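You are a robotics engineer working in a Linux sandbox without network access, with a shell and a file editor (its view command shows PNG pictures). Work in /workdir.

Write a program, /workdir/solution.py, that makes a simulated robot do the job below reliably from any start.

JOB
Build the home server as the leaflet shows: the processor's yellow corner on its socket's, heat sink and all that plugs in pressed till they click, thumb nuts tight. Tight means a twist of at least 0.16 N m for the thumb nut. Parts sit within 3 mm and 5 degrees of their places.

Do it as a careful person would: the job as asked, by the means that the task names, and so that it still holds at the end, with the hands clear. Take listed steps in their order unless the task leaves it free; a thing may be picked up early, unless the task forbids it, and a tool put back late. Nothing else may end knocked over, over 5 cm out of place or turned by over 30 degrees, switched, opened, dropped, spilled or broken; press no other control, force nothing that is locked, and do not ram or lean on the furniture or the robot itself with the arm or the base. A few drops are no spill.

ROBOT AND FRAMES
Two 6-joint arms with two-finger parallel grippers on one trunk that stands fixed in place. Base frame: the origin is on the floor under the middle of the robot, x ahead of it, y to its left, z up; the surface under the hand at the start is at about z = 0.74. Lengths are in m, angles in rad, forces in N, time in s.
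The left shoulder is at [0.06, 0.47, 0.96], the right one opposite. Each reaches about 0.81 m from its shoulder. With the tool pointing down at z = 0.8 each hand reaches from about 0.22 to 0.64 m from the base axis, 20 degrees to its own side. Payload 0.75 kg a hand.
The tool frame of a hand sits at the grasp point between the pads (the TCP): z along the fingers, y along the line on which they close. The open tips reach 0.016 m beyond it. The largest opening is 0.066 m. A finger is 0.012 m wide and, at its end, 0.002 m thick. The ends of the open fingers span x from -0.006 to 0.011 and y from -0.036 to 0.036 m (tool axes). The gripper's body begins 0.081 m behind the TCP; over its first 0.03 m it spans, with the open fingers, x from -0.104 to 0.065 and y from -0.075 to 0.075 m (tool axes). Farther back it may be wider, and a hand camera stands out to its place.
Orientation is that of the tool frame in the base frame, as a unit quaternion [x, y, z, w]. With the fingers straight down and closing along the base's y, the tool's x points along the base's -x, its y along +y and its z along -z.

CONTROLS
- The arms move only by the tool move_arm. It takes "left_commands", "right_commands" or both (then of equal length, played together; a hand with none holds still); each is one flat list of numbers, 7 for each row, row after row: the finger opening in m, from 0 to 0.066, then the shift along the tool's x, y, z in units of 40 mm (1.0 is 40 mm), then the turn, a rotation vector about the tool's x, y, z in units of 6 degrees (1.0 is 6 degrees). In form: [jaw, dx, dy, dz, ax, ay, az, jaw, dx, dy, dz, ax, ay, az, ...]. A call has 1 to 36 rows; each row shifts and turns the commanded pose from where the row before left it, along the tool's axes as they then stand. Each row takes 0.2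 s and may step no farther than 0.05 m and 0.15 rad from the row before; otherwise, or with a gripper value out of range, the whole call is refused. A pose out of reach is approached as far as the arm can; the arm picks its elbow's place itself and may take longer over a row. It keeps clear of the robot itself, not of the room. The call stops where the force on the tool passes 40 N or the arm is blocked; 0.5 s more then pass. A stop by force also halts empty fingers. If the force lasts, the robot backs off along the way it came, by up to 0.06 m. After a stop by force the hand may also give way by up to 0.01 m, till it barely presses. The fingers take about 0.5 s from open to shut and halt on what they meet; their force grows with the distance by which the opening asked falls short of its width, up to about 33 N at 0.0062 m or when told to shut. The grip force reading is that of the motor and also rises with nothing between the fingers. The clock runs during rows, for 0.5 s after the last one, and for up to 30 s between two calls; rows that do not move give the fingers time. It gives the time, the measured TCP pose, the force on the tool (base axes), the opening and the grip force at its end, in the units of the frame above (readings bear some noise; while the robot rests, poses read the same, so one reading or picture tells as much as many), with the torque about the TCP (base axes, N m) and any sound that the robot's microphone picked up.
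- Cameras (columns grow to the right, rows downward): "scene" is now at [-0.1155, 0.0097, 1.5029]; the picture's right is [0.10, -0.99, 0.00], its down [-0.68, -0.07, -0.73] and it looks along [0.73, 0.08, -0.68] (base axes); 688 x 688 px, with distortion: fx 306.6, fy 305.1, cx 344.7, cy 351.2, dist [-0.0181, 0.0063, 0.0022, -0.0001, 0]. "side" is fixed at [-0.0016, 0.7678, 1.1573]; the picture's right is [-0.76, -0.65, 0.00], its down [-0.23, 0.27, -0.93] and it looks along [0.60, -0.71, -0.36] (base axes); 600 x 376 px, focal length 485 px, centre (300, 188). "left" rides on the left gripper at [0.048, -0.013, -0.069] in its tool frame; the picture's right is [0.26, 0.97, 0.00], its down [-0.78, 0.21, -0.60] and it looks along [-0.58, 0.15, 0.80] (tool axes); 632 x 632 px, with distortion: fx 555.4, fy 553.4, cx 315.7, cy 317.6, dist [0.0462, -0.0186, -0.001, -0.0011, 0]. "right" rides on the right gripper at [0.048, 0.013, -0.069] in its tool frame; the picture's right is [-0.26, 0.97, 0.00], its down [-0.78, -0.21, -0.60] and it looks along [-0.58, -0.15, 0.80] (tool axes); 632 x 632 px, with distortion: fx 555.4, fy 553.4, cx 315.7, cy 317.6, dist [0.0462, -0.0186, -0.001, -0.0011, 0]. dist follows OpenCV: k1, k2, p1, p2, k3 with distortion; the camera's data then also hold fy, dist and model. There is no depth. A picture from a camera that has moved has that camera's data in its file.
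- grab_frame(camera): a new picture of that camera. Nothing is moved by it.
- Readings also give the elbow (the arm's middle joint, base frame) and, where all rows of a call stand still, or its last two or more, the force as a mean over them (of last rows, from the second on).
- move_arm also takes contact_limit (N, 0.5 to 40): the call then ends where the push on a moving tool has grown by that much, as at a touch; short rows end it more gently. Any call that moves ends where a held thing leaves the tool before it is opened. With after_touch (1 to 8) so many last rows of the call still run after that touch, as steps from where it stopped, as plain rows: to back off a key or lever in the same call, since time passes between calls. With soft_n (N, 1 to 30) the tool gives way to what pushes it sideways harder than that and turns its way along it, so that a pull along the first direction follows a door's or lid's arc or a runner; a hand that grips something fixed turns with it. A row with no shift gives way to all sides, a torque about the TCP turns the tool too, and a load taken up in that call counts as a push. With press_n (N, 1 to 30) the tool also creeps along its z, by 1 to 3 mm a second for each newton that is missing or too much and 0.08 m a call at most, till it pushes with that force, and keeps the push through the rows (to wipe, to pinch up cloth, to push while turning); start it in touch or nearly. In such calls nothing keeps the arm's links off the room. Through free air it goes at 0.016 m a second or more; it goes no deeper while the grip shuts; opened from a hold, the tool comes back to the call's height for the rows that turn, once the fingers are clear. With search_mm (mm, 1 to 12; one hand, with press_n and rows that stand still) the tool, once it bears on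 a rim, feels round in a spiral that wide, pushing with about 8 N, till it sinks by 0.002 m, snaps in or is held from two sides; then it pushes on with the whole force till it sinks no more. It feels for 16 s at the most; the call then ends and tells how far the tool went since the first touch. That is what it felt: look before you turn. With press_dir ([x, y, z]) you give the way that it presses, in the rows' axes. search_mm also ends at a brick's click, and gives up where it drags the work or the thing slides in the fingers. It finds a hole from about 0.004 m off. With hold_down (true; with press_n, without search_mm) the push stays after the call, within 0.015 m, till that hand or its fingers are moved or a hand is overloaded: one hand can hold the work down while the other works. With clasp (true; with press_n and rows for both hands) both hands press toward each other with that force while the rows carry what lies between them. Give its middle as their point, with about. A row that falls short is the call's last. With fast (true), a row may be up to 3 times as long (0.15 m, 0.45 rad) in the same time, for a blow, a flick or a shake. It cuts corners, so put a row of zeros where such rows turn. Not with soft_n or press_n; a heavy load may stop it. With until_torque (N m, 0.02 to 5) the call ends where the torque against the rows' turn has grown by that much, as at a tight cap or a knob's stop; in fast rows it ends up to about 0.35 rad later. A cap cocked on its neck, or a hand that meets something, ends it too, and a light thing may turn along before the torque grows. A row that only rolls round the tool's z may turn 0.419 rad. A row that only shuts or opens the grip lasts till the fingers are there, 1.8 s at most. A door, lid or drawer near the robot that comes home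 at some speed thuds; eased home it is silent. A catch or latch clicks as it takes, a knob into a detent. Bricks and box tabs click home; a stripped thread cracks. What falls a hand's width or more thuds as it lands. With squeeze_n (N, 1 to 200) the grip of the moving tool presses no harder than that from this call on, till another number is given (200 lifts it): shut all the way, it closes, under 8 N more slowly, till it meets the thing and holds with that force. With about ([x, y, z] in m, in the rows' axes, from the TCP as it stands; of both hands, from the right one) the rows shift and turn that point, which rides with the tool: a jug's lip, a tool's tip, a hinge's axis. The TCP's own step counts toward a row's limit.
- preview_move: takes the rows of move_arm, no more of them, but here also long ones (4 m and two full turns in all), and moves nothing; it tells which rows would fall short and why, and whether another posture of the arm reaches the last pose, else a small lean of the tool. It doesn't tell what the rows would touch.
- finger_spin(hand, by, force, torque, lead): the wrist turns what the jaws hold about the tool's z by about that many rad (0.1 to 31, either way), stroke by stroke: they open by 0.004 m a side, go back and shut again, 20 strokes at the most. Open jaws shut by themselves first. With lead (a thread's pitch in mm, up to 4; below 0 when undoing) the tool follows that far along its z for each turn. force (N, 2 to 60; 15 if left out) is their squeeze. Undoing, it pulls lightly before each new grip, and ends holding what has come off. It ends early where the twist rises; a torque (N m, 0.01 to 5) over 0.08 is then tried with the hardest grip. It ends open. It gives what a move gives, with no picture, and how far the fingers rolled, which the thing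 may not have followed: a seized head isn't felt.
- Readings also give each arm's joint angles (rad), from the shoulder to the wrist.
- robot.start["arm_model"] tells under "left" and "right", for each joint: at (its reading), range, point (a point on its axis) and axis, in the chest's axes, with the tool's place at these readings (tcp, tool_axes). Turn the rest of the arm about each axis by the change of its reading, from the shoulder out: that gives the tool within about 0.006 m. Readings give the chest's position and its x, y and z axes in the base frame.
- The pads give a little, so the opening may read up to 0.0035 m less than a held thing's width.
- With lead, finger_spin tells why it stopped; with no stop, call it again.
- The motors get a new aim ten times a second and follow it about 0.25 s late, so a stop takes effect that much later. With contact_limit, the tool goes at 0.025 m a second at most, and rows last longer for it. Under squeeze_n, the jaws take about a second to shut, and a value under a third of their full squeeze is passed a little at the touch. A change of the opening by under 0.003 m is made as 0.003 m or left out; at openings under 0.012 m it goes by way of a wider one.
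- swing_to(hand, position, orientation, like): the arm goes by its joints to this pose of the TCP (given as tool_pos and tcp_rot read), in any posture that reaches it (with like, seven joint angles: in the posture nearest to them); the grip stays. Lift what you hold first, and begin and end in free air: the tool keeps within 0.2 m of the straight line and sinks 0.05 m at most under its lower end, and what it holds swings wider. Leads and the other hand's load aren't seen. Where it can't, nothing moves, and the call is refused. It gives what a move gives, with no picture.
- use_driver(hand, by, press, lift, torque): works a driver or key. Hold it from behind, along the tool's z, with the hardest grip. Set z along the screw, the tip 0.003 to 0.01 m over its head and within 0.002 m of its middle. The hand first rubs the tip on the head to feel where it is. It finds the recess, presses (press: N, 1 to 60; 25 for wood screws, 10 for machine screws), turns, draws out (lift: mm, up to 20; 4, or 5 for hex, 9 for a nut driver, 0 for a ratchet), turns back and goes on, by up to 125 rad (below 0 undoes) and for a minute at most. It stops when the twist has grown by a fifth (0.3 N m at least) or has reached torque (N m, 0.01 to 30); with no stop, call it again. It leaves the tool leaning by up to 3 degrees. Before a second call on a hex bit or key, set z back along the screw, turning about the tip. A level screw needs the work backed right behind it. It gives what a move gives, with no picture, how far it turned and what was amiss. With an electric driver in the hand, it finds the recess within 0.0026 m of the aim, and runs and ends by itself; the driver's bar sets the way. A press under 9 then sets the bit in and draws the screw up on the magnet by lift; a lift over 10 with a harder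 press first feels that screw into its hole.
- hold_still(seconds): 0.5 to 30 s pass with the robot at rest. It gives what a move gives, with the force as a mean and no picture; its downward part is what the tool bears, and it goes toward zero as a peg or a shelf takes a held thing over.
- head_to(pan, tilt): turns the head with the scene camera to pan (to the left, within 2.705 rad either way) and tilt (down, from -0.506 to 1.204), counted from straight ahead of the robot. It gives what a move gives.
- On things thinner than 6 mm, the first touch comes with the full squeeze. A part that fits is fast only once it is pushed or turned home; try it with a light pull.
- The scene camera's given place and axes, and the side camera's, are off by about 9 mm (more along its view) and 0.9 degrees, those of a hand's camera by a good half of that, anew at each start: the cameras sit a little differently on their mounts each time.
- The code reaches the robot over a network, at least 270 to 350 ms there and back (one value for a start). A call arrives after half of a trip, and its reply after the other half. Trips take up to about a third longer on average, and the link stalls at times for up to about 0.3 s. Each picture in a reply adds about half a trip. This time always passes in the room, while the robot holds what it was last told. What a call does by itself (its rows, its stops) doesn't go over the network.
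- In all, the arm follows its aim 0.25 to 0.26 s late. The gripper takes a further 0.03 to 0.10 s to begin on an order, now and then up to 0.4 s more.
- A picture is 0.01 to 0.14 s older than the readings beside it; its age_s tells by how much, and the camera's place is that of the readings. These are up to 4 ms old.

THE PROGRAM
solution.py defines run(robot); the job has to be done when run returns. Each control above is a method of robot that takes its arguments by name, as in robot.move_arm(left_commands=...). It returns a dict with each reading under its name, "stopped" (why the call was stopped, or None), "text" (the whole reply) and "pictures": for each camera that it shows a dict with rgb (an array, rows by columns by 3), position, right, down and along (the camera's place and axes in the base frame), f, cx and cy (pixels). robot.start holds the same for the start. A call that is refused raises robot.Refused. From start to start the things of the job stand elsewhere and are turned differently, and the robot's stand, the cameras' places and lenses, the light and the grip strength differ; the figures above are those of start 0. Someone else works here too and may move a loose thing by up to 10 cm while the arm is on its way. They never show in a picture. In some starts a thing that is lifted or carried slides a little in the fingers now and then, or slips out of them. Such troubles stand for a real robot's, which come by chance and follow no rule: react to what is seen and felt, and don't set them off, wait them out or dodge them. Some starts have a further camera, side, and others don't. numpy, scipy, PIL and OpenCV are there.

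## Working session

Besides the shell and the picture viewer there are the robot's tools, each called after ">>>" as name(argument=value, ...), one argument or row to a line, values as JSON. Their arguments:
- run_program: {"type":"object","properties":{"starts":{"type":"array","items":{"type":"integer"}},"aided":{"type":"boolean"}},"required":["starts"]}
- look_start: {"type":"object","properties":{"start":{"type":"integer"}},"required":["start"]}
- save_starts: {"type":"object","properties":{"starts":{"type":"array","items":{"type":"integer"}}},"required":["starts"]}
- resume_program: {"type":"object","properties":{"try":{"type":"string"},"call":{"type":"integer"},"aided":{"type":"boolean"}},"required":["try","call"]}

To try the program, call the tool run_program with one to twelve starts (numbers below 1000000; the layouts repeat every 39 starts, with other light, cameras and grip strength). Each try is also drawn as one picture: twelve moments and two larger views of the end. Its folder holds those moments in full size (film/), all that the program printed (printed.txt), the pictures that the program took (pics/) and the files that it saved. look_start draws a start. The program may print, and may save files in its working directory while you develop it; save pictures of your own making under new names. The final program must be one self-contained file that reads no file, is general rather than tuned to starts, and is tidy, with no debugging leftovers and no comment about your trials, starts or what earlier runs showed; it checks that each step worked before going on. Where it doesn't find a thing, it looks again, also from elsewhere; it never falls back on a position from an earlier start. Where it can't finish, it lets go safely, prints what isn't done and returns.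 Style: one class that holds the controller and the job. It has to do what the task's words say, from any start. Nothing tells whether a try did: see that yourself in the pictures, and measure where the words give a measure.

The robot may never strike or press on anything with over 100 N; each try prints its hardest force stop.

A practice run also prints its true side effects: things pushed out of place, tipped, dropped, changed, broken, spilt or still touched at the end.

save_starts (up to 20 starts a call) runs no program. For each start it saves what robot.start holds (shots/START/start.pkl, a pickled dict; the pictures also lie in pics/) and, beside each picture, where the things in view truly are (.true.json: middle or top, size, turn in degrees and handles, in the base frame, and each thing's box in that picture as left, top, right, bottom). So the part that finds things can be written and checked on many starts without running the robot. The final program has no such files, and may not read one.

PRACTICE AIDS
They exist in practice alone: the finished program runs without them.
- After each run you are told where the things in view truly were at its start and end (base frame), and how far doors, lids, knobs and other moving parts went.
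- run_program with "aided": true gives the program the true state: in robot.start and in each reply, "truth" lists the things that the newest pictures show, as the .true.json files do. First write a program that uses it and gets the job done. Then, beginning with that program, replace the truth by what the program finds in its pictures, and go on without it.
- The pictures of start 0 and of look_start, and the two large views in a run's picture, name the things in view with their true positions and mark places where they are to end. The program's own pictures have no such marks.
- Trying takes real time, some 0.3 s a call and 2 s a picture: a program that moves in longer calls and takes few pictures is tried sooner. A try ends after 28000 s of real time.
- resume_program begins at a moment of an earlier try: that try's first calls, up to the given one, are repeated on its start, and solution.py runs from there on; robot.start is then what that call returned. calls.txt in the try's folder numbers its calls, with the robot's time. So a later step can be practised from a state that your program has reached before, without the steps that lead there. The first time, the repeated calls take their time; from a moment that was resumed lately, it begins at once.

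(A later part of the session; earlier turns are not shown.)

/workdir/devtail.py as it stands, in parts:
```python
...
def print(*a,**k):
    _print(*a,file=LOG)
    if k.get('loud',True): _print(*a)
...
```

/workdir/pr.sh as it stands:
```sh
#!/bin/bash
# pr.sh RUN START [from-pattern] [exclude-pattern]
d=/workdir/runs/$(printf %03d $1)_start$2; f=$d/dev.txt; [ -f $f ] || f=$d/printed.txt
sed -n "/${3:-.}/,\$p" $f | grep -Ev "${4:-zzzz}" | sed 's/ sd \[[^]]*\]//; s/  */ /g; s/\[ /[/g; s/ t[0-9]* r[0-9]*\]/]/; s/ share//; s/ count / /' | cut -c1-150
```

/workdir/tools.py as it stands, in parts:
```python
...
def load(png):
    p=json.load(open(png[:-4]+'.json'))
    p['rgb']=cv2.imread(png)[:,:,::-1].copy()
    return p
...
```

```bash
cd /workdir && cat src/40_vision.py
```

```text
# ---------------------------------------------------------------- seeing

def camera_pose(pic):
    u, _, vt = np.linalg.svd(np.c_[pic["right"], pic["down"], pic["along"]])
    return frame(pic["position"], u @ vt)


def pixels(pic, points):
    """Where points, given in the camera's frame, show in its picture."""
    depth = np.maximum(points[..., 2], 1e-3)
    x, y = np.clip(points[..., 0] / depth, -2, 2), np.clip(points[..., 1] / depth, -2, 2)
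    k1, k2, p1, p2, k3 = pic.get("dist", np.zeros(5))
    r2 = np.minimum(x * x + y * y, 2.5)
    gain = 1 + r2 * (k1 + r2 * (k2 + r2 * k3))
    u = x * gain + 2 * p1 * x * y + p2 * (r2 + 2 * x * x)
    v = y * gain + p1 * (r2 + 2 * y * y) + 2 * p2 * x * y
    return np.stack([pic["f"] * u + pic["cx"], pic.get("fy", pic["f"]) * v + pic["cy"]], -1)


def sight_lines(pic, uv):
    lens = np.array([[pic["f"], 0, pic["cx"]], [0, pic.get("fy", pic["f"]), pic["cy"]], [0, 0, 1]])
    flat = cv2.undistortPoints(np.asarray(uv, float).reshape(-1, 1, 2), lens,
                               np.asarray(pic.get("dist", np.zeros(5)), float)).reshape(-1, 2)
    return np.c_[flat, np.ones(len(flat))]


def finger_mask(pic, eye, gap):
    """Is 1 where the fingers show in a hand's picture; eye is the camera's pose in the tool's frame."""
    mask = np.zeros(pic["rgb"].shape[:2], np.uint8)
    for sign, sections in itertools.product(SIGNS, (FINGER[:2], FINGER[1:])):
        corners = [(x, sign * (gap / MM / 2 + t), z) for z, *sizes in sections for x in sizes[:2] for t in sizes[2:]]
        corners = carry(inv(eye), np.array(corners) * MM)
        share = np.linspace(0, 1, 9)[:, None, None, None]
        points = (corners[:, None] * share + corners * (1 - share)).reshape(-1, 3)
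        points = points[points[:, 2] > 0.003]
        cv2.fillConvexPoly(mask, cv2.convexHull(pixels(pic, points).astype(np.int32)), 1)
    return mask


def solid(blocks, spacing=2.5):
    """A rigid model of boxes and upright rods, with points along the edges that are to be matched."""
    low, high = bounds(blocks)
    model = {"low": low, "high": high, "round": np.array([b["round"] for b in blocks]),
             "colour": np.array([b["colour"] for b in blocks], float),
             "trust": np.array([b["trust"] for b in blocks], float), "shade": np.array([b["shade"] for b in blocks]),
             "spacing": spacing}
    size = (model["high"] - model["low"]) / MM
    which, share, along = [], [], []
    for k in np.flatnonzero(model["trust"] > 0):
        if model["round"][k]:
            count = max(10, int(np.pi * size[k, 0] / spacing))
            a = np.arange(count) * 2 * np.pi / count
            for level in (0, 1):
                which.append(np.full(count, k))
                share.append(np.c_[0.5 + 0.5 * np.cos(a), 0.5 + 0.5 * np.sin(a), np.full(count, level)])
                along.append(np.c_[-np.sin(a), np.cos(a), np.zeros(count)])
            continue
        for axis in range(3):
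            count = int(size[k, axis] / spacing / (1 + size[k, axis] / 150) + 0.4)
            for corner in ((0, 0), (0, 1), (1, 0), (1, 1)) if count else ():
                row = np.insert(np.tile(np.array(corner, float), (count, 1)), axis,
                                (np.arange(count) + 0.5) / count, 1)
                which.append(np.full(count, k))
                share.append(row)
                along.append(np.tile(np.eye(3)[axis], (count, 1)))
    model["edges"] = [np.concatenate(part) for part in (which, share, along)] if which else None
    return model


def trace(scene, lines):
    """Depth and colour of what the sight lines meet first; scene lists (model, its pose in the camera)."""
    depth = np.full(len(lines), np.inf)
    colour = np.tile(np.array(TABLE, float), (len(lines), 1))
    for model, pose in scene:
        eye = inv(pose)[:3, 3].astype(np.float32)
        way = (lines @ pose[:3, :3]).astype(np.float32)
        way[np.abs(way) < 1e-7] = 1e-7
        ends = (np.stack([model["low"].min(0), model["high"].max(0)])[:, None] - eye) / way
        some = np.flatnonzero(ends.min(0).max(1) < ends.max(0).min(1))
        if not len(some):
            continue
        way = way[some]
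        low, high = (model["low"] - eye).astype(np.float32), (model["high"] - eye).astype(np.float32)
        enter, leave = [], []
        for axis in range(3):
            a, b = low[:, axis] / way[:, axis, None], high[:, axis] / way[:, axis, None]
            enter.append(np.minimum(a, b))
            leave.append(np.maximum(a, b))
        side_in, side_out = np.maximum(enter[0], enter[1]), np.minimum(leave[0], leave[1])
        rods = model["round"]
        if rods.any():
            middle, radius = (low[rods, :2] + high[rods, :2]) / 2, (high[rods, 0] - low[rods, 0]) / 2
            square = (way[:, :2] ** 2).sum(1)[:, None]
            miss = way[:, :1] * middle[:, 1] - way[:, 1:2] * middle[:, 0]
            room = radius ** 2 * square - miss ** 2
            half, nearest = np.sqrt(np.maximum(room, 0)) / square, way[:, :2] @ middle.T / square
            side_in[:, rods], side_out[:, rods] = np.where(room > 0, nearest - half, np.inf), nearest + half
        first = np.maximum(side_in, enter[2])
        first[(first >= np.minimum(side_out, leave[2])) | (first < 0.005)] = np.inf
        k = first.argmin(1)
        rows = np.arange(len(k))
        front = first[rows, k] < depth[some]
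        from_above = (enter[2][rows, k] >= side_in[rows, k]) & (way[:, 2] < 0)
        depth[some[front]] = first[rows, k][front]
        colour[some[front]] = (model["colour"][k] * np.where(from_above, 1.0, model["shade"][k])[:, None])[front]
    return depth, colour


def outline(pic, model, pose, others=(), most=900):
    """The model's edge points that should show, each with its normal and the colour step across it."""
    which, share, along = model["edges"]
    eye = inv(pose)[:3, 3]
    for k in np.flatnonzero(model["round"] & (model["trust"] > 0)):
        size = model["high"][k] - model["low"][k]
        count = int(size[2] / MM / model["spacing"] / 1.5)
        away = eye[:2] - (model["low"][k, :2] + size[:2] / 2)
        if count and norm(away) > size[0]:
            for side in (-1, 1):
                a = np.arctan2(away[1], away[0]) + side * np.arccos(size[0] / 2 / norm(away))
                rim = np.tile([0.5 + 0.5 * np.cos(a), 0.5 + 0.5 * np.sin(a)], (count, 1))
                which = np.r_[which, np.full(count, k)]
                share = np.r_[share, np.c_[rim, (np.arange(count) + 0.5) / count]]
                along = np.r_[along, np.tile([0.0, 0.0, 1.0], (count, 1))]
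    points = model["low"][which] + share * (model["high"] - model["low"])[which]
    seen = carry(pose, points)
    uv = pixels(pic, seen)
    height, width = pic["rgb"].shape[:2]
    keep = (seen[:, 2] > 0.02) & (uv > 4).all(1) & (uv[:, 0] < width - 5) & (uv[:, 1] < height - 5)
    if "hidden" in pic:
        at = np.clip(uv.astype(int), 0, [width - 1, height - 1])
        keep &= pic["hidden"][at[:, 1], at[:, 0]] == 0
    keep = np.flatnonzero(keep)
    if len(keep) > 3 * most:
        keep = keep[np.random.default_rng(0).permutation(len(keep))[:3 * most]]
    which, share, points, seen, uv = which[keep], share[keep], points[keep], seen[keep], uv[keep]
    step = pixels(pic, seen + 1e-4 * along[keep] @ pose[:3, :3].T) - uv
    normal = np.c_[step[:, 1], -step[:, 0]] / np.maximum(np.linalg.norm(step, axis=1), 1e-9)[:, None]
    line, aside = seen / seen[:, 2:], np.c_[normal / pic["f"], np.zeros(len(uv))]
    scene = [(model, pose), *others]
    depth, colour = trace(scene, np.r_[line - 1.3 * aside, line + 1.3 * aside])
    depth, colour = depth.reshape(2, -1), colour.reshape(2, -1, 3)
    gap = (depth - seen[:, 2]) / seen[:, 2]
    change = colour[1] - colour[0]
    shiny = np.isnan(change[:, 0])
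    strength = np.where(shiny, 60, np.linalg.norm(np.nan_to_num(change), axis=1))
    free = trace(scene, line)[0] > seen[:, 2] * 0.994
    good = np.flatnonzero(free & (gap.min(0) > -0.03) & (np.abs(gap).min(0) < 0.05) & (strength > 15))
    weight = model["trust"][which] * np.minimum(strength / 60, 1) * np.where(share[:, 2] == 1, 1, 0.5)
    return {"points": points[good], "normal": normal[good], "uv": uv[good], "shiny": shiny[good],
            "change": np.nan_to_num(change[good]) / strength[good, None], "weight": weight[good],
            "line": 27 * which[good] + ((share[good] > 0.01).astype(int) + (share[good] > 0.99)) @ [9, 3, 1]}


def smooth(pic, blur):
    """The picture, blurred and brought to a common brightness."""
    key = ("smooth", blur)
    if key not in pic:
        image = cv2.GaussianBlur(pic["rgb"].astype(np.float32), (0, 0), blur)
        pic[key] = image * (170 / max(float(np.percentile(image[::8, ::8], 92)), 40))
    return pic[key]


def edge_response(steps, edges):
    """How well colour steps (edges by places by 3) agree with those that the model expects."""
    size = np.linalg.norm(steps, axis=-1)
    agree = (steps * edges["change"][:, None]).sum(-1)
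    agree = agree - 0.4 * np.sqrt(np.maximum(size ** 2 - agree ** 2, 0))
    return np.maximum(np.where(edges["shiny"][:, None], 0.8 * size, agree), 0)


def candidates(pic, edges, reach, blur):
    """Offsets along each normal at which the picture has a fitting edge, and their worth (0 to 1)."""
    ticks = np.arange(-reach - 2, reach + 3, dtype=np.float32)
    at = (edges["uv"][:, None] + ticks[None, :, None] * edges["normal"][:, None]).astype(np.float32)
    tangent = (edges["normal"][:, None, ::-1] * [1, -1]).astype(np.float32)
    image = smooth(pic, blur)
    values = sum(cv2.remap(image, at + k * tangent, None, cv2.INTER_LINEAR, borderMode=cv2.BORDER_REPLICATE)
                 for k in (-1.5, 0, 1.5)) / 3
    response = edge_response((values[:, 2:] - values[:, :-2]) / 2, edges)
    before, here, after = response[:, :-2], response[:, 1:-1], response[:, 2:]
    peak = (here > before) & (here >= after)
    offset = ticks[2:-2] + np.where(peak, (after - before) / np.maximum(4 * here - 2 * before - 2 * after, 1e-6), 0)
    return offset, peak * here ** 2 / (here ** 2 + (4.0 / max(blur, 1)) ** 2)


def pixel_rates(pic, pose, edges):
    """How far each edge point moves along its normal for a small twist of the model in its own frame."""
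    seen = carry(pose, edges["points"])
    n = edges["normal"] * pic["f"] / seen[:, 2:]
    push = np.c_[n, -(n * seen[:, :2]).sum(1) / seen[:, 2]] @ pose[:3, :3]
    return np.c_[push, np.cross(edges["points"], push)]


def fit(pic, model, pose, doubt, others=(), reaches=(8, 4, 2)):
    """Draws a model onto the picture's edges from a guess whose errors have the covariance doubt.

    The points of one edge share that edge's error, so a long edge counts little more than a short one.
    Gives the pose in the camera, the information that the picture holds on it, and the share of edges found."""
    guess, belief = pose, np.linalg.inv(doubt)
    found = {"pose": pose, "info": np.zeros((6, 6)), "share": 0.0, "count": 0}
    for reach in reaches:
        edges = outline(pic, model, pose, others)
        if len(edges["uv"]) < 8:
            return found
        offset, worth = candidates(pic, edges, reach + 1, 0.8 if reach < 6 else 1.3)
        rates = pixel_rates(pic, pose, edges)
        drift, move = untwist(inv(guess) @ pose), np.zeros(6)
        shared = 0.25 ** 2 + (0.15 * MM * pic["f"] / carry(pose, edges["points"])[:, 2]) ** 2
        for spread in np.geomspace(max(reach / 2, 0.7), max(reach / 6, 0.6), 6):
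            near = worth * np.exp(-0.5 * ((offset - (rates @ move)[:, None]) / spread) ** 2)
            total = near.sum(1)
            aim = (near * offset).sum(1) / np.maximum(total, 1e-9)
            weight = edges["weight"] * total / (total + 0.25) / (1.5 * spread) ** 2
            weight /= 1 + shared * np.bincount(edges["line"], weight)[edges["line"]]
            info = rates.T @ (weight[:, None] * rates)
            move = np.linalg.solve(info + belief, rates.T @ (weight * aim) - belief @ drift)
        pose = pose @ twist(move)
        hit = (worth * (np.abs(offset - (rates @ move)[:, None]) < 1.2)).max(1)
        found = {"pose": pose, "info": info, "count": float(hit @ edges["weight"]), "edges": edges, "hit": hit,
                 "share": float(hit @ edges["weight"] / edges["weight"].sum())}
    return found


def gradients(pic, blur):
    key = ("gradients", blur)
    if key not in pic:
        image = smooth(pic, blur)
        pic[key] = np.stack([cv2.Sobel(image, -1, *order, ksize=3) / 8 for order in ((1, 0), (0, 1))], 2)
    return pic[key]


def sample(edges, count):
    few = np.random.default_rng(1).permutation(len(edges["uv"]))[:count]
    return {key: value[few] for key, value in edges.items()}


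def agreement(pic, edges, uv, blur):
    """The share of edges found with the edge points put at uv (edges by guesses by 2), for each guess."""
    height, width = pic["rgb"].shape[:2]
    at = np.clip(np.rint(uv).astype(np.int32), 0, [width - 1, height - 1])
    both = gradients(pic, blur)[at[..., 1], at[..., 0]]
    normal = edges["normal"].astype(np.float32)[:, None, :, None]
    across = both[:, :, 0] * normal[:, :, 0] + both[:, :, 1] * normal[:, :, 1]
    lengthwise = both[:, :, 0] * normal[:, :, 1] - both[:, :, 1] * normal[:, :, 0]
    response = np.maximum(edge_response(across, edges) - 0.7 * np.linalg.norm(lengthwise, axis=-1), 0)
    return edges["weight"] @ (response / (response + 8.0 / blur)) / edges["weight"].sum()


def seek(pic, model, pose, doubt, others=(), tries=2500, keep=3):
    """Like fit, for a guess that may be many pixels off: tries poses drawn from the doubt and fits the best."""
    edges = outline(pic, model, pose, others)
    if len(edges["uv"]) < 8:
        return fit(pic, model, pose, doubt, others)
    random, edges = np.random.default_rng(1), sample(edges, 140)
    root = np.linalg.cholesky(doubt)
    base = pixels(pic, carry(pose, edges["points"]))
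    rates = np.stack([pixels(pic, carry(pose @ twist(0.05 * column), edges["points"])) - base
                      for column in root.T], 1) / 0.05
    spread = np.sqrt((rates ** 2).sum(1).mean())
    if spread < 2.5:
        return fit(pic, model, pose, doubt, others)
    draws, shrink = random.standard_normal((tries, 6)) * 1.15, 1.0
    draws[0] = 0
    for blur in [b for b in (6.0, 3.5) if b < spread / 2.5] + [2.0]:
        score = agreement(pic, edges, base[:, None] + np.einsum("gk,ekc->egc", draws, rates), blur)
        best = draws[np.argsort(0.002 * (draws ** 2).sum(1) - score)[:25]]
        shrink = min(shrink * 0.6, 1.5 * blur / spread)
        draws = np.repeat(best, tries // 50, 0) + shrink * random.standard_normal((25 * (tries // 50), 6))
        draws[:25] = best
    starts = []
    for draw in best:
        if len(starts) < keep and all(np.abs(np.einsum("k,ekc->ec", draw - s, rates)).mean() > 2.5 for s in starts):
            starts.append(draw)
    fits = [fit(pic, model, pose @ twist(root @ draw), doubt, others, (8, 3)) for draw in starts]
    winner = max(fits, key=lambda found: found["share"])
    return fit(pic, model, winner["pose"], doubt, others, (3, 2))


def scan(pic, model, camera, around, radius, swing, keep=4):
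    """The likeliest poses of a thing that stands within radius of the pose around, turned by up to swing."""
    size = norm(model["high"].max(0)[:2] - model["low"].min(0)[:2]) / 2
    scale = pic["f"] / norm(carry(camera, around[:3, 3]))
    blur = round(max(size * scale / 20, radius * scale / 40, 2.5), 1)
    step = 1.4 * blur / scale
    poses = [around @ frame(axes=rot("z", yaw))
             for yaw in np.linspace(-swing, swing, 2 * int(swing * size / step / 1.3 + 1) + 1)]
    for level, count, most in ((1, int(radius / step), 8 * keep), (2, 3, keep)):
        shifts = np.array([(x, y, 0) for x, y in itertools.product(range(-count, count + 1), repeat=2)
                           if np.hypot(x, y) <= count]) @ around[:3, :3].T * step / level
        options = []
        for pose in poses:
            edges = sample(outline(pic, model, camera @ pose, most=150 * level), 130 * level)
            if len(edges["uv"]) >= 8:
                seen = carry(camera @ pose, edges["points"])[:, None] + shifts @ camera[:3, :3].T
                score = agreement(pic, edges, pixels(pic, seen.astype(np.float32)), blur / level)
                options += [(score[k], shifted(pose, shifts[k])) for k in np.argsort(-score)[:5]]
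        best = []
        for _, pose in sorted(options, key=lambda option: -option[0]):
            if len(best) < most and all(norm(apart(pose, rival) * [1, 1, 1, 0, 0, size]) > 2 * step for rival in best):
                best.append(pose)
        poses = [pose @ frame(axes=rot("z", k * 0.6 * step / size)) for pose in best for k in (-1, 0, 1)]
    return best, step
```

```bash
cd /workdir && ./pr.sh 28 35 'MARK install far left spacer' | head -90; echo; ./pr.sh 28 21 'MARK install far left spacer' | grep -E 'MARK|bear|GRIP|SITS|truth' | head -60
```

```text
[407] MARK install far left spacer tube
[408] GRIP right far left spacer tube merit 1.34 [0.6 0.6 111.9] tilt 48
[410] pic 101 right cover tray 0.95 136 move [1.4 -1.2 0.6 -0.0 -0.2 -0.2]
[410] pic 101 right far left spacer tube 0.93 76 move [-0.3 -0.2 0.1 0.1 -0.0 0.0]
[411] settle 1 [15.7 -13.8 -11.6 0.3 -1.2 -0.6] -> [0.9 -1.4 -1.4 0.8 -1.0 -0.1]
[412] settle 0 [-0.9 -0.8 -1.0 -0.5 0.2 0.1] -> [-0.9 -0.8 -1.0 -0.5 0.2 0.1]
[418] pic 102 left chassis 0.61 252 move [-1.1 -0.6 -0.4 -0.1 0.1 -0.0]
[419] pic 103 right chassis 0.00 0 move [0.0 0.0 0.0 0.0 0.0 0.0]
[420] pic 104 left chassis 0.62 264 move [-0.1 0.0 0.2 -0.0 0.0 0.0]
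[420] pic 104 left far left spacer tube 0.97 62 move [1.1 -0.4 -0.4 -0.7 -0.0 0.4]
[420] pic 104 left far left spacer tube 0.97 62 move [1.2 -0.5 -0.6 -0.6 0.0 0.7]
[421] settle 1 [-1.5 0.8 -7.2 0.9 0.2 0.0] -> [0.2 -0.5 -0.2 0.2 0.0 0.0]
[422] pic 105 right chassis 0.00 0 move [0.0 0.0 0.0 0.0 0.0 0.0]
[423] pic 106 left chassis 0.61 252 move [-0.5 -0.4 -0.5 -0.1 0.1 -0.0]
[423] pic 106 left far left spacer tube 0.96 60 move [-0.3 -0.1 -0.1 -0.1 0.1 0.0]
[423] pic 106 left far left spacer tube 0.96 60 move [-0.4 -0.0 0.1 -0.2 -0.0 0.6]
[424] settle 1 [-0.2 -0.6 -2.8 0.2 0.1 0.0] -> [0.7 -0.5 -0.9 0.3 -0.1 0.0]
[425] bear [0. 0. 0.] F [11.4 16.1 0.7] [-0.9 -0.1 129.2 -0.2 0.1 -0.1] gap 13.1
[426] bear [-0. -0. -4.] F [10.4 15.2 1.2] [-3.7 -2.0 121.6 -0.7 0.6 -0.1] gap 13.0
[431] pic 107 left chassis 0.58 176 move [0.2 0.4 0.3 0.0 -0.0 0.0]
[431] pic 107 left far left spacer tube 0.94 69 move [0.2 0.1 0.1 -0.1 -0.3 -0.0]
[431] SITS far left spacer tube True [0.2 0.1 0.1 -0.1 -0.3 0.0]
[431] truth spacer tube 18.0 0 in chassis [-103.0 81.0 67.0]
[431] truth spacer tube -90.0 0 in chassis [286.0 141.0 63.0]
[431] truth spacer tube -90.0 0 in chassis [346.0 141.0 63.0]
[431] truth spacer tube -90.0 0 in chassis [406.0 142.0 63.0]
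[431] MARK install near left spacer tube
[432] GRIP right near left spacer tube merit 1.47 [2.7 -1.5 112.1] tilt 30
[435] pic 108 right cover tray 0.78 102 move [-0.1 -0.1 0.4 -0.3 0.0 -0.2]
[435] pic 108 right near left spacer tube 0.81 69 move [-0.1 0.1 0.1 -0.0 -0.0 -0.0]
[437] settle 2 [-10.7 -8.3 -24.8 -0.4 0.9 0.5] -> [0.5 0.7 -1.7 0.4 0.4 -0.0]
[438] settle 0 [-0.7 -0.5 -0.3 -0.2 0.4 -0.2] -> [-0.7 -0.5 -0.3 -0.2 0.4 -0.2]
[444] pic 109 left chassis 0.62 228 move [-0.6 -0.1 -0.4 -0.0 0.0 -0.0]
[445] pic 110 right chassis 0.00 0 move [0.0 0.0 0.0 0.0 0.0 0.0]
[446] pic 111 left chassis 0.58 223 move [-0.2 0.0 -0.1 0.0 0.0 0.0]
[446] pic 111 left near left spacer tube 0.79 46 move [-0.9 -0.3 0.6 0.0 0.4 0.1]
[446] pic 111 left near left spacer tube 0.77 45 move [-0.1 0.5 1.4 0.3 0.3 -0.1]
[448] settle 2 [2.5 0.7 -11.4 0.7 0.2 -0.4] -> [1.4 0.4 0.3 0.4 0.5 -0.0]
[449] pic 112 right chassis 0.00 0 move [0.0 0.0 0.0 0.0 0.0 0.0]
[450] pic 113 left chassis 0.61 222 move [-0.1 0.0 -0.1 -0.0 0.0 -0.0]
[450] pic 113 left near left spacer tube 0.69 39 move [0.0 0.0 -0.2 0.1 0.1 -0.0]
[450] pic 113 left near left spacer tube 0.69 38 move [-0.9 -0.4 2.5 0.0 0.7 -0.5]
[453] settle 3 [1.0 0.1 -1.8 0.5 0.5 0.0] -> [0.9 0.1 1.5 0.4 0.5 0.1]
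[454] bear [0. 0. 0.] F [6. 14.5 2.3] [1.2 -1.1 132.5 -0.7 0.1 -0.1] gap 13.2
[455] bear [-0. -0. -4.] F [1.6 2.8 0. ] [-1.1 0.8 131.6 -0.3 0.5 -0.3] gap 13.2
[456] bear [2. 0. -4.] F [1.1 2.1 -0.3] [-5.1 0.8 128.1 0.2 0.8 -1.0] gap 13.2
[461] pic 114 left chassis 0.58 179 move [-0.2 0.0 -0.5 -0.0 0.0 -0.0]
[461] pic 114 left near left spacer tube 0.31 29 move [-0.1 -0.8 1.9 -0.1 -0.5 0.0]
[461] pic 114 left near left spacer tube 0.32 35 move [3.1 -10.2 7.3 -2.5 3.9 3.1]
[461] SITS near left spacer tube False [0.0 0.0 0.0 0.0 0.0 0.0]
[462] pic 115 right chassis 0.45 3 move [1.8 -0.3 -1.0 0.1 -0.1 -0.0]
[462] pic 115 right near left spacer tube 0.14 3 move [1.0 0.6 1.0 0.7 2.8 -0.4]
[462] pic 115 right near left spacer tube 0.16 5 move [4.2 -2.9 -2.3 -5.9 10.7 4.4]
[462] SITS near left spacer tube False [0.0 0.0 0.0 0.0 0.0 0.0]
Trouble: the near left spacer tube does not sit in its place
[462] REGROUP near left spacer tube
[462] MARK regroup
[468] pic 116 scene chassis 0.60 415 move [1.1 -0.1 0.7 0.0 0.0 0.0]
[470] pic 117 left chassis 0.70 344 move [1.5 0.5 0.7 0.0 -0.1 -0.2]
[473] pic 118 right chassis 0.68 253 move [0.5 -0.3 -1.8 0.0 -0.1 0.2]
[473] pic 118 right near left spacer tube 0.17 16 move [1.0 0.8 -5.4 1.7 -2.0 1.4]
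[473] pic 118 right near left spacer tube 0.23 26 move [-9.8 0.4 2.0 -0.8 0.9 4.5]
[473] pic 118 right near left spacer tube 0.24 28 move [4.8 -4.9 -8.2 -1.8 0.8 0.1]
[473] pic 118 right near left spacer tube 0.21 23 move [5.4 4.5 1.6 -0.6 0.5 2.7]
[473] HUNT 118 near left spacer tube False 
[475] pic 119 right chassis 0.76 154 move [-0.5 -0.7 -0.2 0.0 -0.1 0.4]
[475] pic 119 right near left spacer tube 0.31 28 move [-0.1 4.1 -1.9 -0.1 0.4 -1.4]
[475] pic 119 right near left spacer tube 0.37 42 move [-2.9 4.4 -0.9 0.0 -0.8 -0.3]
[475] pic 119 right near left spacer tube 0.29 33 move [1.4 -2.6 -3.3 -0.2 1.1 -2.5]
[475] pic 119 right near left spacer tube 0.24 28 move [1.6 -1.4 -3.3 0.1 0.3 -0.4]
[475] pic 119 right near left spacer tube 0.24 27 move [-1.8 0.2 -1.1 -0.7 1.1 3.2]
[475] HUNT 119 near left spacer tube False 
[477] pic 120 right chassis 0.65 312 move [2.1 0.4 -0.2 -0.1 0.0 -0.5]
[477] pic 120 right near left spacer tube 0.36 39 move [4.1 -0.8 1.1 0.0 -0.2 0.6]
[477] pic 120 right near left spacer tube 0.12 7 move [-7.1 -12.4 -1.2 -0.1 1.6 0.7]
[477] pic 120 right near left spacer tube 0.28 33 move [1.6 -4.8 7.7 -0.1 -1.6 3.2]
[477] pic 120 right near left spacer tube 0.23 26 move [2.0 -4.4 4.7 0.0 -2.5 -1.6]
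[477] pic 120 right near left spacer tube 0.31 37 move [1.8 -4.9 6.9 1.4 -0.4 -1.2]
[477] HUNT 120 near left spacer tube False 
Trouble: the near left spacer tube is not to be found
[477] REGROUP near left spacer tube
[477] MARK regroup
[482] pic 121 scene chassis 0.60 412 move [-1.4 -0.0 0.3 0.0 0.1 0.1]
[484] pic 122 left chassis 0.70 367 move [-0.9 0.2 0.3 -0.0 -0.0 -0.1]
[487] pic 123 right chassis 0.67 249 move [0.1 0.2 -0.1 0.0 0.0 0.2]
[487] pic 123 right near left spacer tube 0.27 21 move [4.0 1.9 -2.2 -0.9 -0.8 0.9]
[487] pic 123 right near left spacer tube 0.20 14 move [3.0 -14.1 3.4 -2.5 0.7 2.8]
[487] pic 123 right near left spacer tube 0.18 22 move [1.0 2.0 -4.4 1.8 2.1 -0.7]
[487] pic 123 right near left spacer tube 0.18 17 move [3.6 5.4 1.3 -0.1 1.0 0.2]
[487] pic 123 right near left spacer tube 0.24 29 move [3.1 -0.8 -7.9 0.1 0.9 -3.1]

[365] MARK install far left spacer tube
[365] MARK shove cover tray
[394] MARK shove chassis
[425] GRIP right far left spacer tube merit 1.33 [0.2 0.8 111.9] tilt 48
[443] bear [0. 0. 0.] F [14.6 15.4 1.1] [0.1 0.2 130.6 0.5 0.1 0.3] gap 13.4
[444] bear [-0. -0. -4.] F [15.4 15.1 0.2] [-0.8 -4.6 123.6 -0.5 0.3 -0.1] gap 13.4
[449] SITS far left spacer tube True [-0.8 0.7 2.0 -0.1 -0.3 -0.7]
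[449] truth spacer tube -14.0 0 in chassis [-101.6 82.8 67.0]
[449] truth spacer tube -94.0 0 in chassis [249.9 108.7 63.0]
[449] truth spacer tube -93.0 0 in chassis [308.9 104.6 63.0]
[449] truth spacer tube -93.0 0 in chassis [369.8 99.6 63.0]
[449] MARK install near left spacer tube
[450] GRIP right near left spacer tube merit 1.44 [-1.0 3.8 111.8] tilt 24
[474] bear [0. 0. 0.] F [9.1 16.1 3.3] [0.5 0.1 129.5 0.3 0.2 0.1] gap 13.4
[475] bear [-0. -0. -4.] F [7.8 14.7 2.5] [1.0 -3.7 122.2 -0.4 0.0 0.4] gap 13.4
[480] SITS near left spacer tube True [-0.8 0.5 1.1 0.1 2.2 -0.2]
[480] truth spacer tube -14.0 0 in chassis [-101.6 82.8 67.0]
[480] truth spacer tube -94.0 0 in chassis [249.9 108.7 63.0]
[480] truth spacer tube -46.0 0 in chassis [-102.4 -81.2 67.0]
[480] truth spacer tube -93.0 0 in chassis [369.8 99.6 63.0]
[480] MARK install far right spacer tube
[481] GRIP right far right spacer tube merit 1.46 [-2.3 4.1 111.4] tilt 18
[499] bear [0. 0. 0.] F [14.1 10.5 4.8] [-1.0 1.4 133.1 0.8 0.5 0.1] gap 13.8
[500] bear [-0. -0. -4.] F [0.2 -0.2 9. ] [-0.2 2.0 133.0 0.8 0.5 -0.3] gap 13.8
[501] bear [2. 0. -4.] F [-2.7 -3.1 8. ] [-0.4 2.6 131.9 0.5 0.6 0.2] gap 13.4
[511] bear [0. 0. 0.] F [-1.5 -1.1 2.9] [-2.4 0.9 133.1 -0.7 0.3 -0.1] gap 13.4
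[512] bear [-0. -0. -4.] F [-2.5 -2.8 2.3] [-0.5 0.7 133.1 -0.3 -0.2 0.1] gap 13.4
[513] bear [2. 0. -4.] F [-8.1 -6.5 -1.5] [1.0 -3.9 128.2 -0.6 -1.0 -0.2] gap 13.4
[518] SITS far right spacer tube True [0.0 0.3 -1.0 0.0 0.0 0.3]
[518] truth spacer tube -14.0 0 in chassis [-101.6 82.8 67.0]
[518] truth spacer tube -108.0 0 in chassis [102.4 81.2 67.0]
[518] truth spacer tube -46.0 0 in chassis [-102.4 -81.2 67.0]
[518] truth spacer tube -93.0 0 in chassis [369.8 99.6 63.0]
[518] MARK install near right spacer tube
[519] GRIP right near right spacer tube merit 1.47 [-0.8 2.9 109.0] tilt 0
[540] bear [0. 0. 0.] F [2.1 3. 3. ] [0.6 0.4 129.6 -0.2 0.1 0.0] gap 13.4
[541] bear [-0. -0. -4.] F [2.6 2.8 3. ] [-0.3 -0.9 124.2 -0.4 0.2 0.3] gap 13.4
[546] SITS near right spacer tube True [0.4 0.0 -0.5 0.0 -0.1 -0.3]
[546] truth spacer tube -14.0 0 in chassis [-101.6 82.8 67.0]
[546] truth spacer tube -108.0 0 in chassis [102.4 81.2 67.0]
[546] truth spacer tube -46.0 0 in chassis [-102.4 -81.2 67.0]
[546] truth spacer tube -15.0 0 in chassis [101.6 -82.8 67.0]
[546] MARK install clear cover
[547] GRIP right clear cover merit 1.66 [-2.2 0.0 24.2] tilt 6
[568] bear [0. 0. 0.] F [14.5 15.9 -1.8] [-1.1 0.0 13.9 1.2 0.5 0.1] gap 13.4
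[569] bear [-0. -0. -4.] F [-13. -12.5 -3.5] [0.5 -1.4 4.1 -0.7 -0.0 0.2] gap 13.4
[570] bear [-0. -0. -3.] F [-4.8 -3.1 2.9] [-0.9 0.5 1.8 -0.5 0.5 0.2] gap 13.4
[571] bear [-0. -0. -6.] F [0.2 -0.2 8. ] [-1.3 0.6 1.2 -0.3 0.3 0.2] gap 13.4
[575] SITS clear cover True [-1.7 0.4 1.0 0.4 0.3 -0.2]
[575] truth clear cover -89.0 1 in chassis [-1.0 1.0 140.0]
[575] MARK install far right thumb nut
[576] GRIP left far right thumb nut merit 0.72 [0.0 0.0 18.5] tilt 0
[590] bear [-0. -0. -2.] F [8.7 -15.2 3.1] [1.0 -0.7 1.9 0.4 -0.1 -0.1] gap 23.7
[594] GRIP right far right thumb nut merit 0.57 [0.0 0.0 18.5] tilt 0
[616] bear [0. 0. 0.] F [-11.2 -7.2 -0.6] [-0.4 -1.0 8.1 -0.8 -0.4 -0.1] gap 23.0
[617] bear [-0. -0. -4.] F [7.4 4.2 7.2] [-0.5 -0.9 8.0 -0.1 -0.3 -0.1] gap 22.7
[618] bear [1.5 0. -3. ] F [-7. -5.1 1.2] [-0.4 -0.9 7.9 0.3 -0.2 0.0] gap 22.7
[620] MARK screw far right thumb nut
[711] MARK regroup
[723] MARK install far right thumb nut
```

```bash
cd /workdir && ./pr.sh 28 35 'MARK install blue' | head -42; for s in 35 21; do ./pr.sh 28 $s | grep -B1 -A1 "heard" | grep -E "bear|heard" | cut -c1-110; done; python3 - <<'E'
import pickle
L=pickle.load(open('runs/028_start35/log.pkl','rb'))
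for i in range(349,354): print(i+1,L[i][0],{k:(v if not isinstance(v,list) else len(v)//7) for k,v in L[i][1].items()},L[i][2].get('heard'),L[i][2]['left_force'],L[i][2]['left_tool_pos'])
print(L[352][2]['text'])
E
```

```text
[311] MARK install blue drive
[311] GRIP left blue drive merit 0.79 [0.0 2.3 99.3] tilt 8
[313] pic 76 left parts tray 0.59 119 move [-0.3 -0.2 0.2 -0.0 0.0 0.1]
[313] pic 76 left blue drive 0.49 63 move [0.2 0.1 -0.0 -0.0 -0.1 -0.4]
[313] pic 76 left blue drive 0.48 61 move [0.1 0.1 -0.0 -0.1 -0.0 -0.5]
[314] settle 1 [0.9 -1.2 -30.0 -0.1 0.4 -0.2] -> [1.6 -0.3 -0.8 -0.1 -0.0 -0.0]
[319] settle 4 [1.6 1.5 0.6 0.1 -0.1 0.1] -> [-0.0 -0.7 -0.5 -0.1 0.9 -0.1]
[323] pic 77 right chassis 0.73 258 move [-0.1 -0.0 0.3 0.0 -0.0 0.0]
[325] pic 78 left chassis 0.75 210 move [0.4 0.3 0.0 -0.0 -0.0 0.0]
[326] pic 79 right chassis 0.73 247 move [-0.2 -0.0 0.4 0.0 -0.0 0.0]
[326] pic 79 right blue drive 0.80 104 move [0.0 -1.4 -0.3 -0.3 -0.0 0.1]
[326] pic 79 right blue drive 0.80 106 move [0.2 -1.5 -0.3 -0.4 -0.2 0.1]
[327] settle 1 [2.2 -0.8 -6.9 -0.3 -0.6 0.1] -> [-0.1 0.5 -2.0 -0.2 -0.2 0.1]
[328] pic 80 left chassis 0.77 198 move [-0.2 -0.0 0.1 -0.0 0.0 -0.0]
[329] pic 81 right chassis 0.73 247 move [-0.2 0.0 0.4 0.0 -0.0 0.0]
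[329] pic 81 right blue drive 0.79 97 move [-0.0 0.0 -0.1 0.1 -0.0 0.1]
[329] pic 81 right blue drive 0.80 98 move [0.0 0.1 -0.1 0.1 -0.1 0.2]
[331] settle 2 [-0.3 0.7 -3.9 -0.2 -0.1 0.0] -> [-0.2 0.5 1.7 -0.4 -0.2 0.0]
[332] bear [0. 0. 0.] F [0.2 -0.8 3.1] [2.6 1.8 30.2 0.1 -0.1 0.0] gap 6.0
[333] bear [-0. -0. -4.] F [-6.4 8.4 4. ] [2.3 1.8 30.0 0.0 0.1 0.1] gap 6.0
[334] bear [2. 0. -4.] F [0.8 0. -2.5] [-2.1 3.3 29.8 0.1 0.0 0.7] gap 6.0
[337] pic 82 left chassis 0.78 180 move [-0.1 -0.0 -0.1 -0.0 -0.0 0.1]
[338] pic 83 right chassis 0.73 247 move [-0.2 0.0 0.4 0.0 -0.0 0.0]
[338] pic 83 right blue drive 0.81 92 move [-0.1 1.3 0.3 0.7 -0.1 -0.1]
[338] pic 83 right blue drive 0.82 94 move [-1.3 1.6 0.5 0.9 0.8 -0.5]
[339] settle 1 [-4.9 1.1 -15.3 0.8 1.1 -0.8] -> [-0.6 0.3 -1.9 -0.1 -0.4 -0.3]
[340] pic 84 left chassis 0.75 200 move [-0.1 0.0 -0.0 -0.0 0.0 0.0]
[341] pic 85 right chassis 0.73 246 move [-0.1 0.0 0.4 0.0 -0.0 0.0]
[341] pic 85 right blue drive 0.80 98 move [0.2 -0.4 -0.3 -0.2 -0.1 0.1]
[341] pic 85 right blue drive 0.78 95 move [0.1 -0.6 -0.4 -0.3 -0.2 0.2]
[345] settle 4 [-0.8 0.5 -3.6 0.0 -0.6 -0.3] -> [-2.2 2.0 -4.1 -0.5 -0.7 0.1]
[346] bear [0. 0. 0.] F [-6.2 8.9 0.3] [-1.0 -0.7 29.3 -1.1 1.0 -0.2] gap 6.0
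[347] bear [-0. -0. -4.] F [14.1 -19.7 -2.2] [-2.0 -1.5 24.7 -0.3 -0.0 -0.0] gap 6.1
[348] bear [-0. -0. -3.] F [1.3 -2.3 4.1] [-1.2 -1.5 10.0 -0.3 -0.2 -0.2] gap 6.0
[349] bear [-0. -0. -3.] F [4. -5.6 5.3] [-1.1 -1.6 4.5 -0.2 -0.4 -0.3] gap 6.0
[350] bear [-0. -0. -10.] F [8.7 -12.6 12.6] [0.2 -1.0 1.5 0.1 -0.9 -0.3] gap 6.0
 !heard 351 snap
[351] bear [-0. -0. -18.] F [0.8 -0.4 16.5] [0.2 -0.4 0.3 -0.0 -0.6 -0.2] gap 6.0
 !heard 353 pop
[355] pic 86 right chassis 0.72 246 move [-0.2 0.0 0.4 0.0 -0.0 0.0]
[355] pic 86 right blue drive 0.93 140 move [-0.9 -0.5 1.0 -0.2 0.4 0.1]
[355] SITS blue drive True [-0.8 -0.5 1.6 -0.2 0.4 0.1]
[115] bear [-0. -0. -18.] F [1.2 -2.8 20.2] [0.1 0.1 0.3 0.1 -0.0 0.2] gap 49.6
 !heard 116 snap
[116] bear [-0. -0. -25.] F [-2.6 2.5 24. ] [0.4 0.2 -0.4 0.1 -0.2 0.2] gap 49.6
[135] bear [0. 0. 0.] F [-6.2 10.2 4.5] [0.2 -1.1 6.6 0.3 0.8 -0.1] gap 3.8
 !heard 136 snap
[136] bear [-0. -0. -10.] F [0.9 -3. 14. ] [0.5 -0.4 1.7 0.3 0.2 -0.0] gap 3.8
[165] bear [-0. -0. -10.] F [-4.2 5.9 13.8] [0.4 0.6 3.9 0.1 -0.1 -0.1] gap 3.8
 !heard 166 snap
[166] bear [-0. -0. -18.] F [-0.7 0.7 21.1] [0.1 0.4 1.1 -0.0 0.0 0.0] gap 3.8
[212] bear [-0. -0. -10.] F [-3.3 6.8 11.4] [0.5 -0.9 4.2 0.4 -0.1 0.2] gap 3.8
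 !heard 213 snap
[213] bear [-0. -0. -18.] F [0.4 1. 17.6] [0.1 -0.3 1.9 0.6 -0.0 0.4] gap 3.8
[236] bear [-0. -0. -10.] F [2.2 -5.6 9.2] [1.2 -0.9 4.2 -0.1 -0.6 0.1] gap 3.8
 !heard 237 snap
[237] bear [-0. -0. -18.] F [-3. 5. 16.7] [0.8 -0.2 0.4 0.0 -0.7 0.1] gap 3.8
[282] bear [3. 0. -25.] F [3.3 -3.2 12.6] [-1.6 0.7 -0.2 0.6 -0.6 0.6] gap 7.0
 !heard 283 snap
[283] bear [-0. -0. -31.] F [-5.8 6.2 28.8] [-1.4 0.6 -3.6 0.2 0.0 0.6] gap 6.8
[306] bear [-0. -0. -10.] F [3.3 -6.5 13.1] [-0.0 -1.0 1.8 -0.4 0.3 0.4] gap 6.0
 !heard 307 snap
[307] bear [-0. -0. -18.] F [-5. 7.7 20.2] [0.1 -0.6 1.1 -0.2 0.2 0.4] gap 6.0
[350] bear [-0. -0. -10.] F [8.7 -12.6 12.6] [0.2 -1.0 1.5 0.1 -0.9 -0.3] gap 6.0
 !heard 351 snap
[351] bear [-0. -0. -18.] F [0.8 -0.4 16.5] [0.2 -0.4 0.3 -0.0 -0.6 -0.2] gap 6.0
 !heard 353 pop
[377] bear [-0. -0. -10.] F [-4.5 4.7 10.9] [0.3 -1.2 2.1 -0.4 0.2 -0.0] gap 6.0
 !heard 378 snap
[378] bear [-0. -0. -18.] F [0.1 -1.2 21.4] [0.8 -0.9 1.1 -0.3 0.0 -0.0] gap 6.0
[402] bear [-0. -0. -10.] F [-6.7 8.4 7.6] [0.3 0.2 1.4 -0.1 0.9 -0.3] gap 6.0
 !heard 403 snap
[403] bear [-0. -0. -18.] F [-2.8 2.2 19.5] [-0.1 -0.4 0.5 -0.4 0.8 -0.5] gap 6.0
[104] bear [-0. -0. -10.] F [3.8 -3.8 11. ] [-0.5 -0.2 0.7 -0.0 -0.1 0.1] gap 49.6
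 !heard 105 snap
[105] bear [-0. -0. -18.] F [2.2 -1.4 19.8] [-0.4 -0.3 -0.4 0.2 0.0 0.1] gap 49.6
[130] bear [-0. -0. -10.] F [-3.5 5.2 11.2] [-0.3 -0.2 3.5 0.2 0.4 0.1] gap 3.8
 !heard 131 snap
[131] bear [-0. -0. -18.] F [-0.7 2.7 18.8] [-0.4 -0.1 1.0 0.2 0.4 0.1] gap 3.8
[159] bear [-0. -0. -10.] F [1.1 -0.4 11. ] [-0.4 -0.3 3.9 0.1 -0.2 0.3] gap 3.8
 !heard 160 snap
[160] bear [-0. -0. -18.] F [2.2 -2.1 17.5] [-0.3 -0.1 0.8 0.2 -0.3 0.2] gap 3.8
[189] bear [-0. -0. -10.] F [-4.4 6.1 10.4] [-0.5 -0.3 3.6 0.1 -0.2 -0.3] gap 3.8
 !heard 190 snap
[190] bear [-0. -0. -18.] F [8.6 -11.6 16.3] [-0.6 -0.3 0.4 0.1 -0.2 -0.4] gap 3.8
[217] bear [-0. -0. -10.] F [-2.1 2.2 10.5] [0.1 0.1 4.0 -0.2 0.1 0.2] gap 3.8
 !heard 218 snap
[218] bear [-0. -0. -18.] F [-7. 8.5 19.1] [0.2 0.1 0.8 -0.4 0.0 0.2] gap 3.8
[242] bear [-0. -0. -18.] F [6.3 -3.5 17.8] [-0.1 0.6 1.5 0.2 0.1 -0.1] gap 6.7
 !heard 243 snap
[243] bear [-0. -0. -25.] F [0.4 0.4 21.1] [-0.5 0.1 -1.6 -0.2 0.1 -0.4] gap 6.7
[275] bear [-0. -0. -18.] F [8.9 -11.8 14.4] [-0.6 -0.5 1.5 -0.3 -0.0 -0.0] gap 6.1
 !heard 276 snap
[276] bear [-0. -0. -25.] F [11.4 -13.2 17.9] [-0.6 -0.3 0.4 -0.0 -0.2 -0.1] gap 6.1
[301] bear [-0. -0. -10.] F [-1.7 3.5 6.4] [-0.9 -0.7 1.3 -0.1 0.5 0.3] gap 6.1
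 !heard 302 snap
[302] bear [-0. -0. -18.] F [8.1 -6.7 19.8] [-0.5 0.4 -0.0 0.3 0.4 0.1] gap 6.1
[331] bear [-0. -0. -10.] F [-0. 0.2 14.5] [0.0 -0.8 1.2 0.3 -0.0 -0.1] gap 6.1
 !heard 332 snap
[332] bear [-0. -0. -18.] F [-4.2 4.9 20.2] [-0.3 1.0 -0.1 0.6 -0.1 0.1] gap 6.1
[360] bear [-0. -0. -10.] F [1. -1.2 11.2] [-1.6 -0.7 0.8 -0.2 0.2 0.1] gap 6.1
 !heard 361 snap
[361] bear [-0. -0. -18.] F [-2.2 0.9 22.1] [-0.4 0.1 -0.2 0.0 -0.1 0.1] gap 6.1
350 move_arm {'left_commands': 4} None [8.1, -12.7, 13.1] [0.4088, 0.0106, 0.8582]
351 move_arm {'left_commands': 3} snap [1.8, -2.4, 17.1] [0.4095, 0.0102, 0.857]
352 move_arm {'left_commands': 4} None [3.5, -6.4, -4.0] [0.4093, 0.0102, 0.857]
353 move_arm {'left_commands': 1} pop [0.9, -1.3, -0.2] [0.4091, 0.0095, 0.8573]
354 move_arm {'left_commands': 7} None [-0.1, -0.8, -5.3] [0.4068, 0.0107, 0.8955]
t: 736.1
left_tool_pos: [0.4091, 0.0095, 0.8573]
left_tcp_rot: [0.0, 0.998, -0.002, 0.057]
left_force: [0.9, -1.3, -0.2]
left_mean force: [0.1, -0.47, 0.16]
left_moment: [0.0, -0.12, 0.04]
left_finger_gap: 0.015
left_grip_force: 0.1
left_joint angles: [0.953, 0.873, 0.0, 0.871, -0.091, 1.328, 0.97]
left_elbow: [0.2151, 0.2519, 1.1071]
right_tool_pos: [0.3476, -0.2291, 1.0243]
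right_tcp_rot: [-0.675, 0.693, 0.187, 0.169]
right_force: [1.0, -0.6, 0.1]
right_mean force: [-0.04, -0.17, -0.17]
right_moment: [-0.01, -0.02, 0.03]
right_finger_gap: 0.0658
right_grip_force: 0.1
right_joint angles: [0.459, -0.091, 0.0, 1.881, 0.503, 1.176, -1.243]
right_elbow: [0.0889, -0.4561, 1.2639]
left joints allow a turn about the tool's z of: [4.014, -2.094]
chest position: [-0.0001, -0.0001, 0.96]
chest axes: [[1.0, 0.0, 0.0], [0.0, 1.0, 0.0], [0.0, 0.0, 1.0]]
head pan, tilt: [-0.066, 0.794]
heard: pop
```

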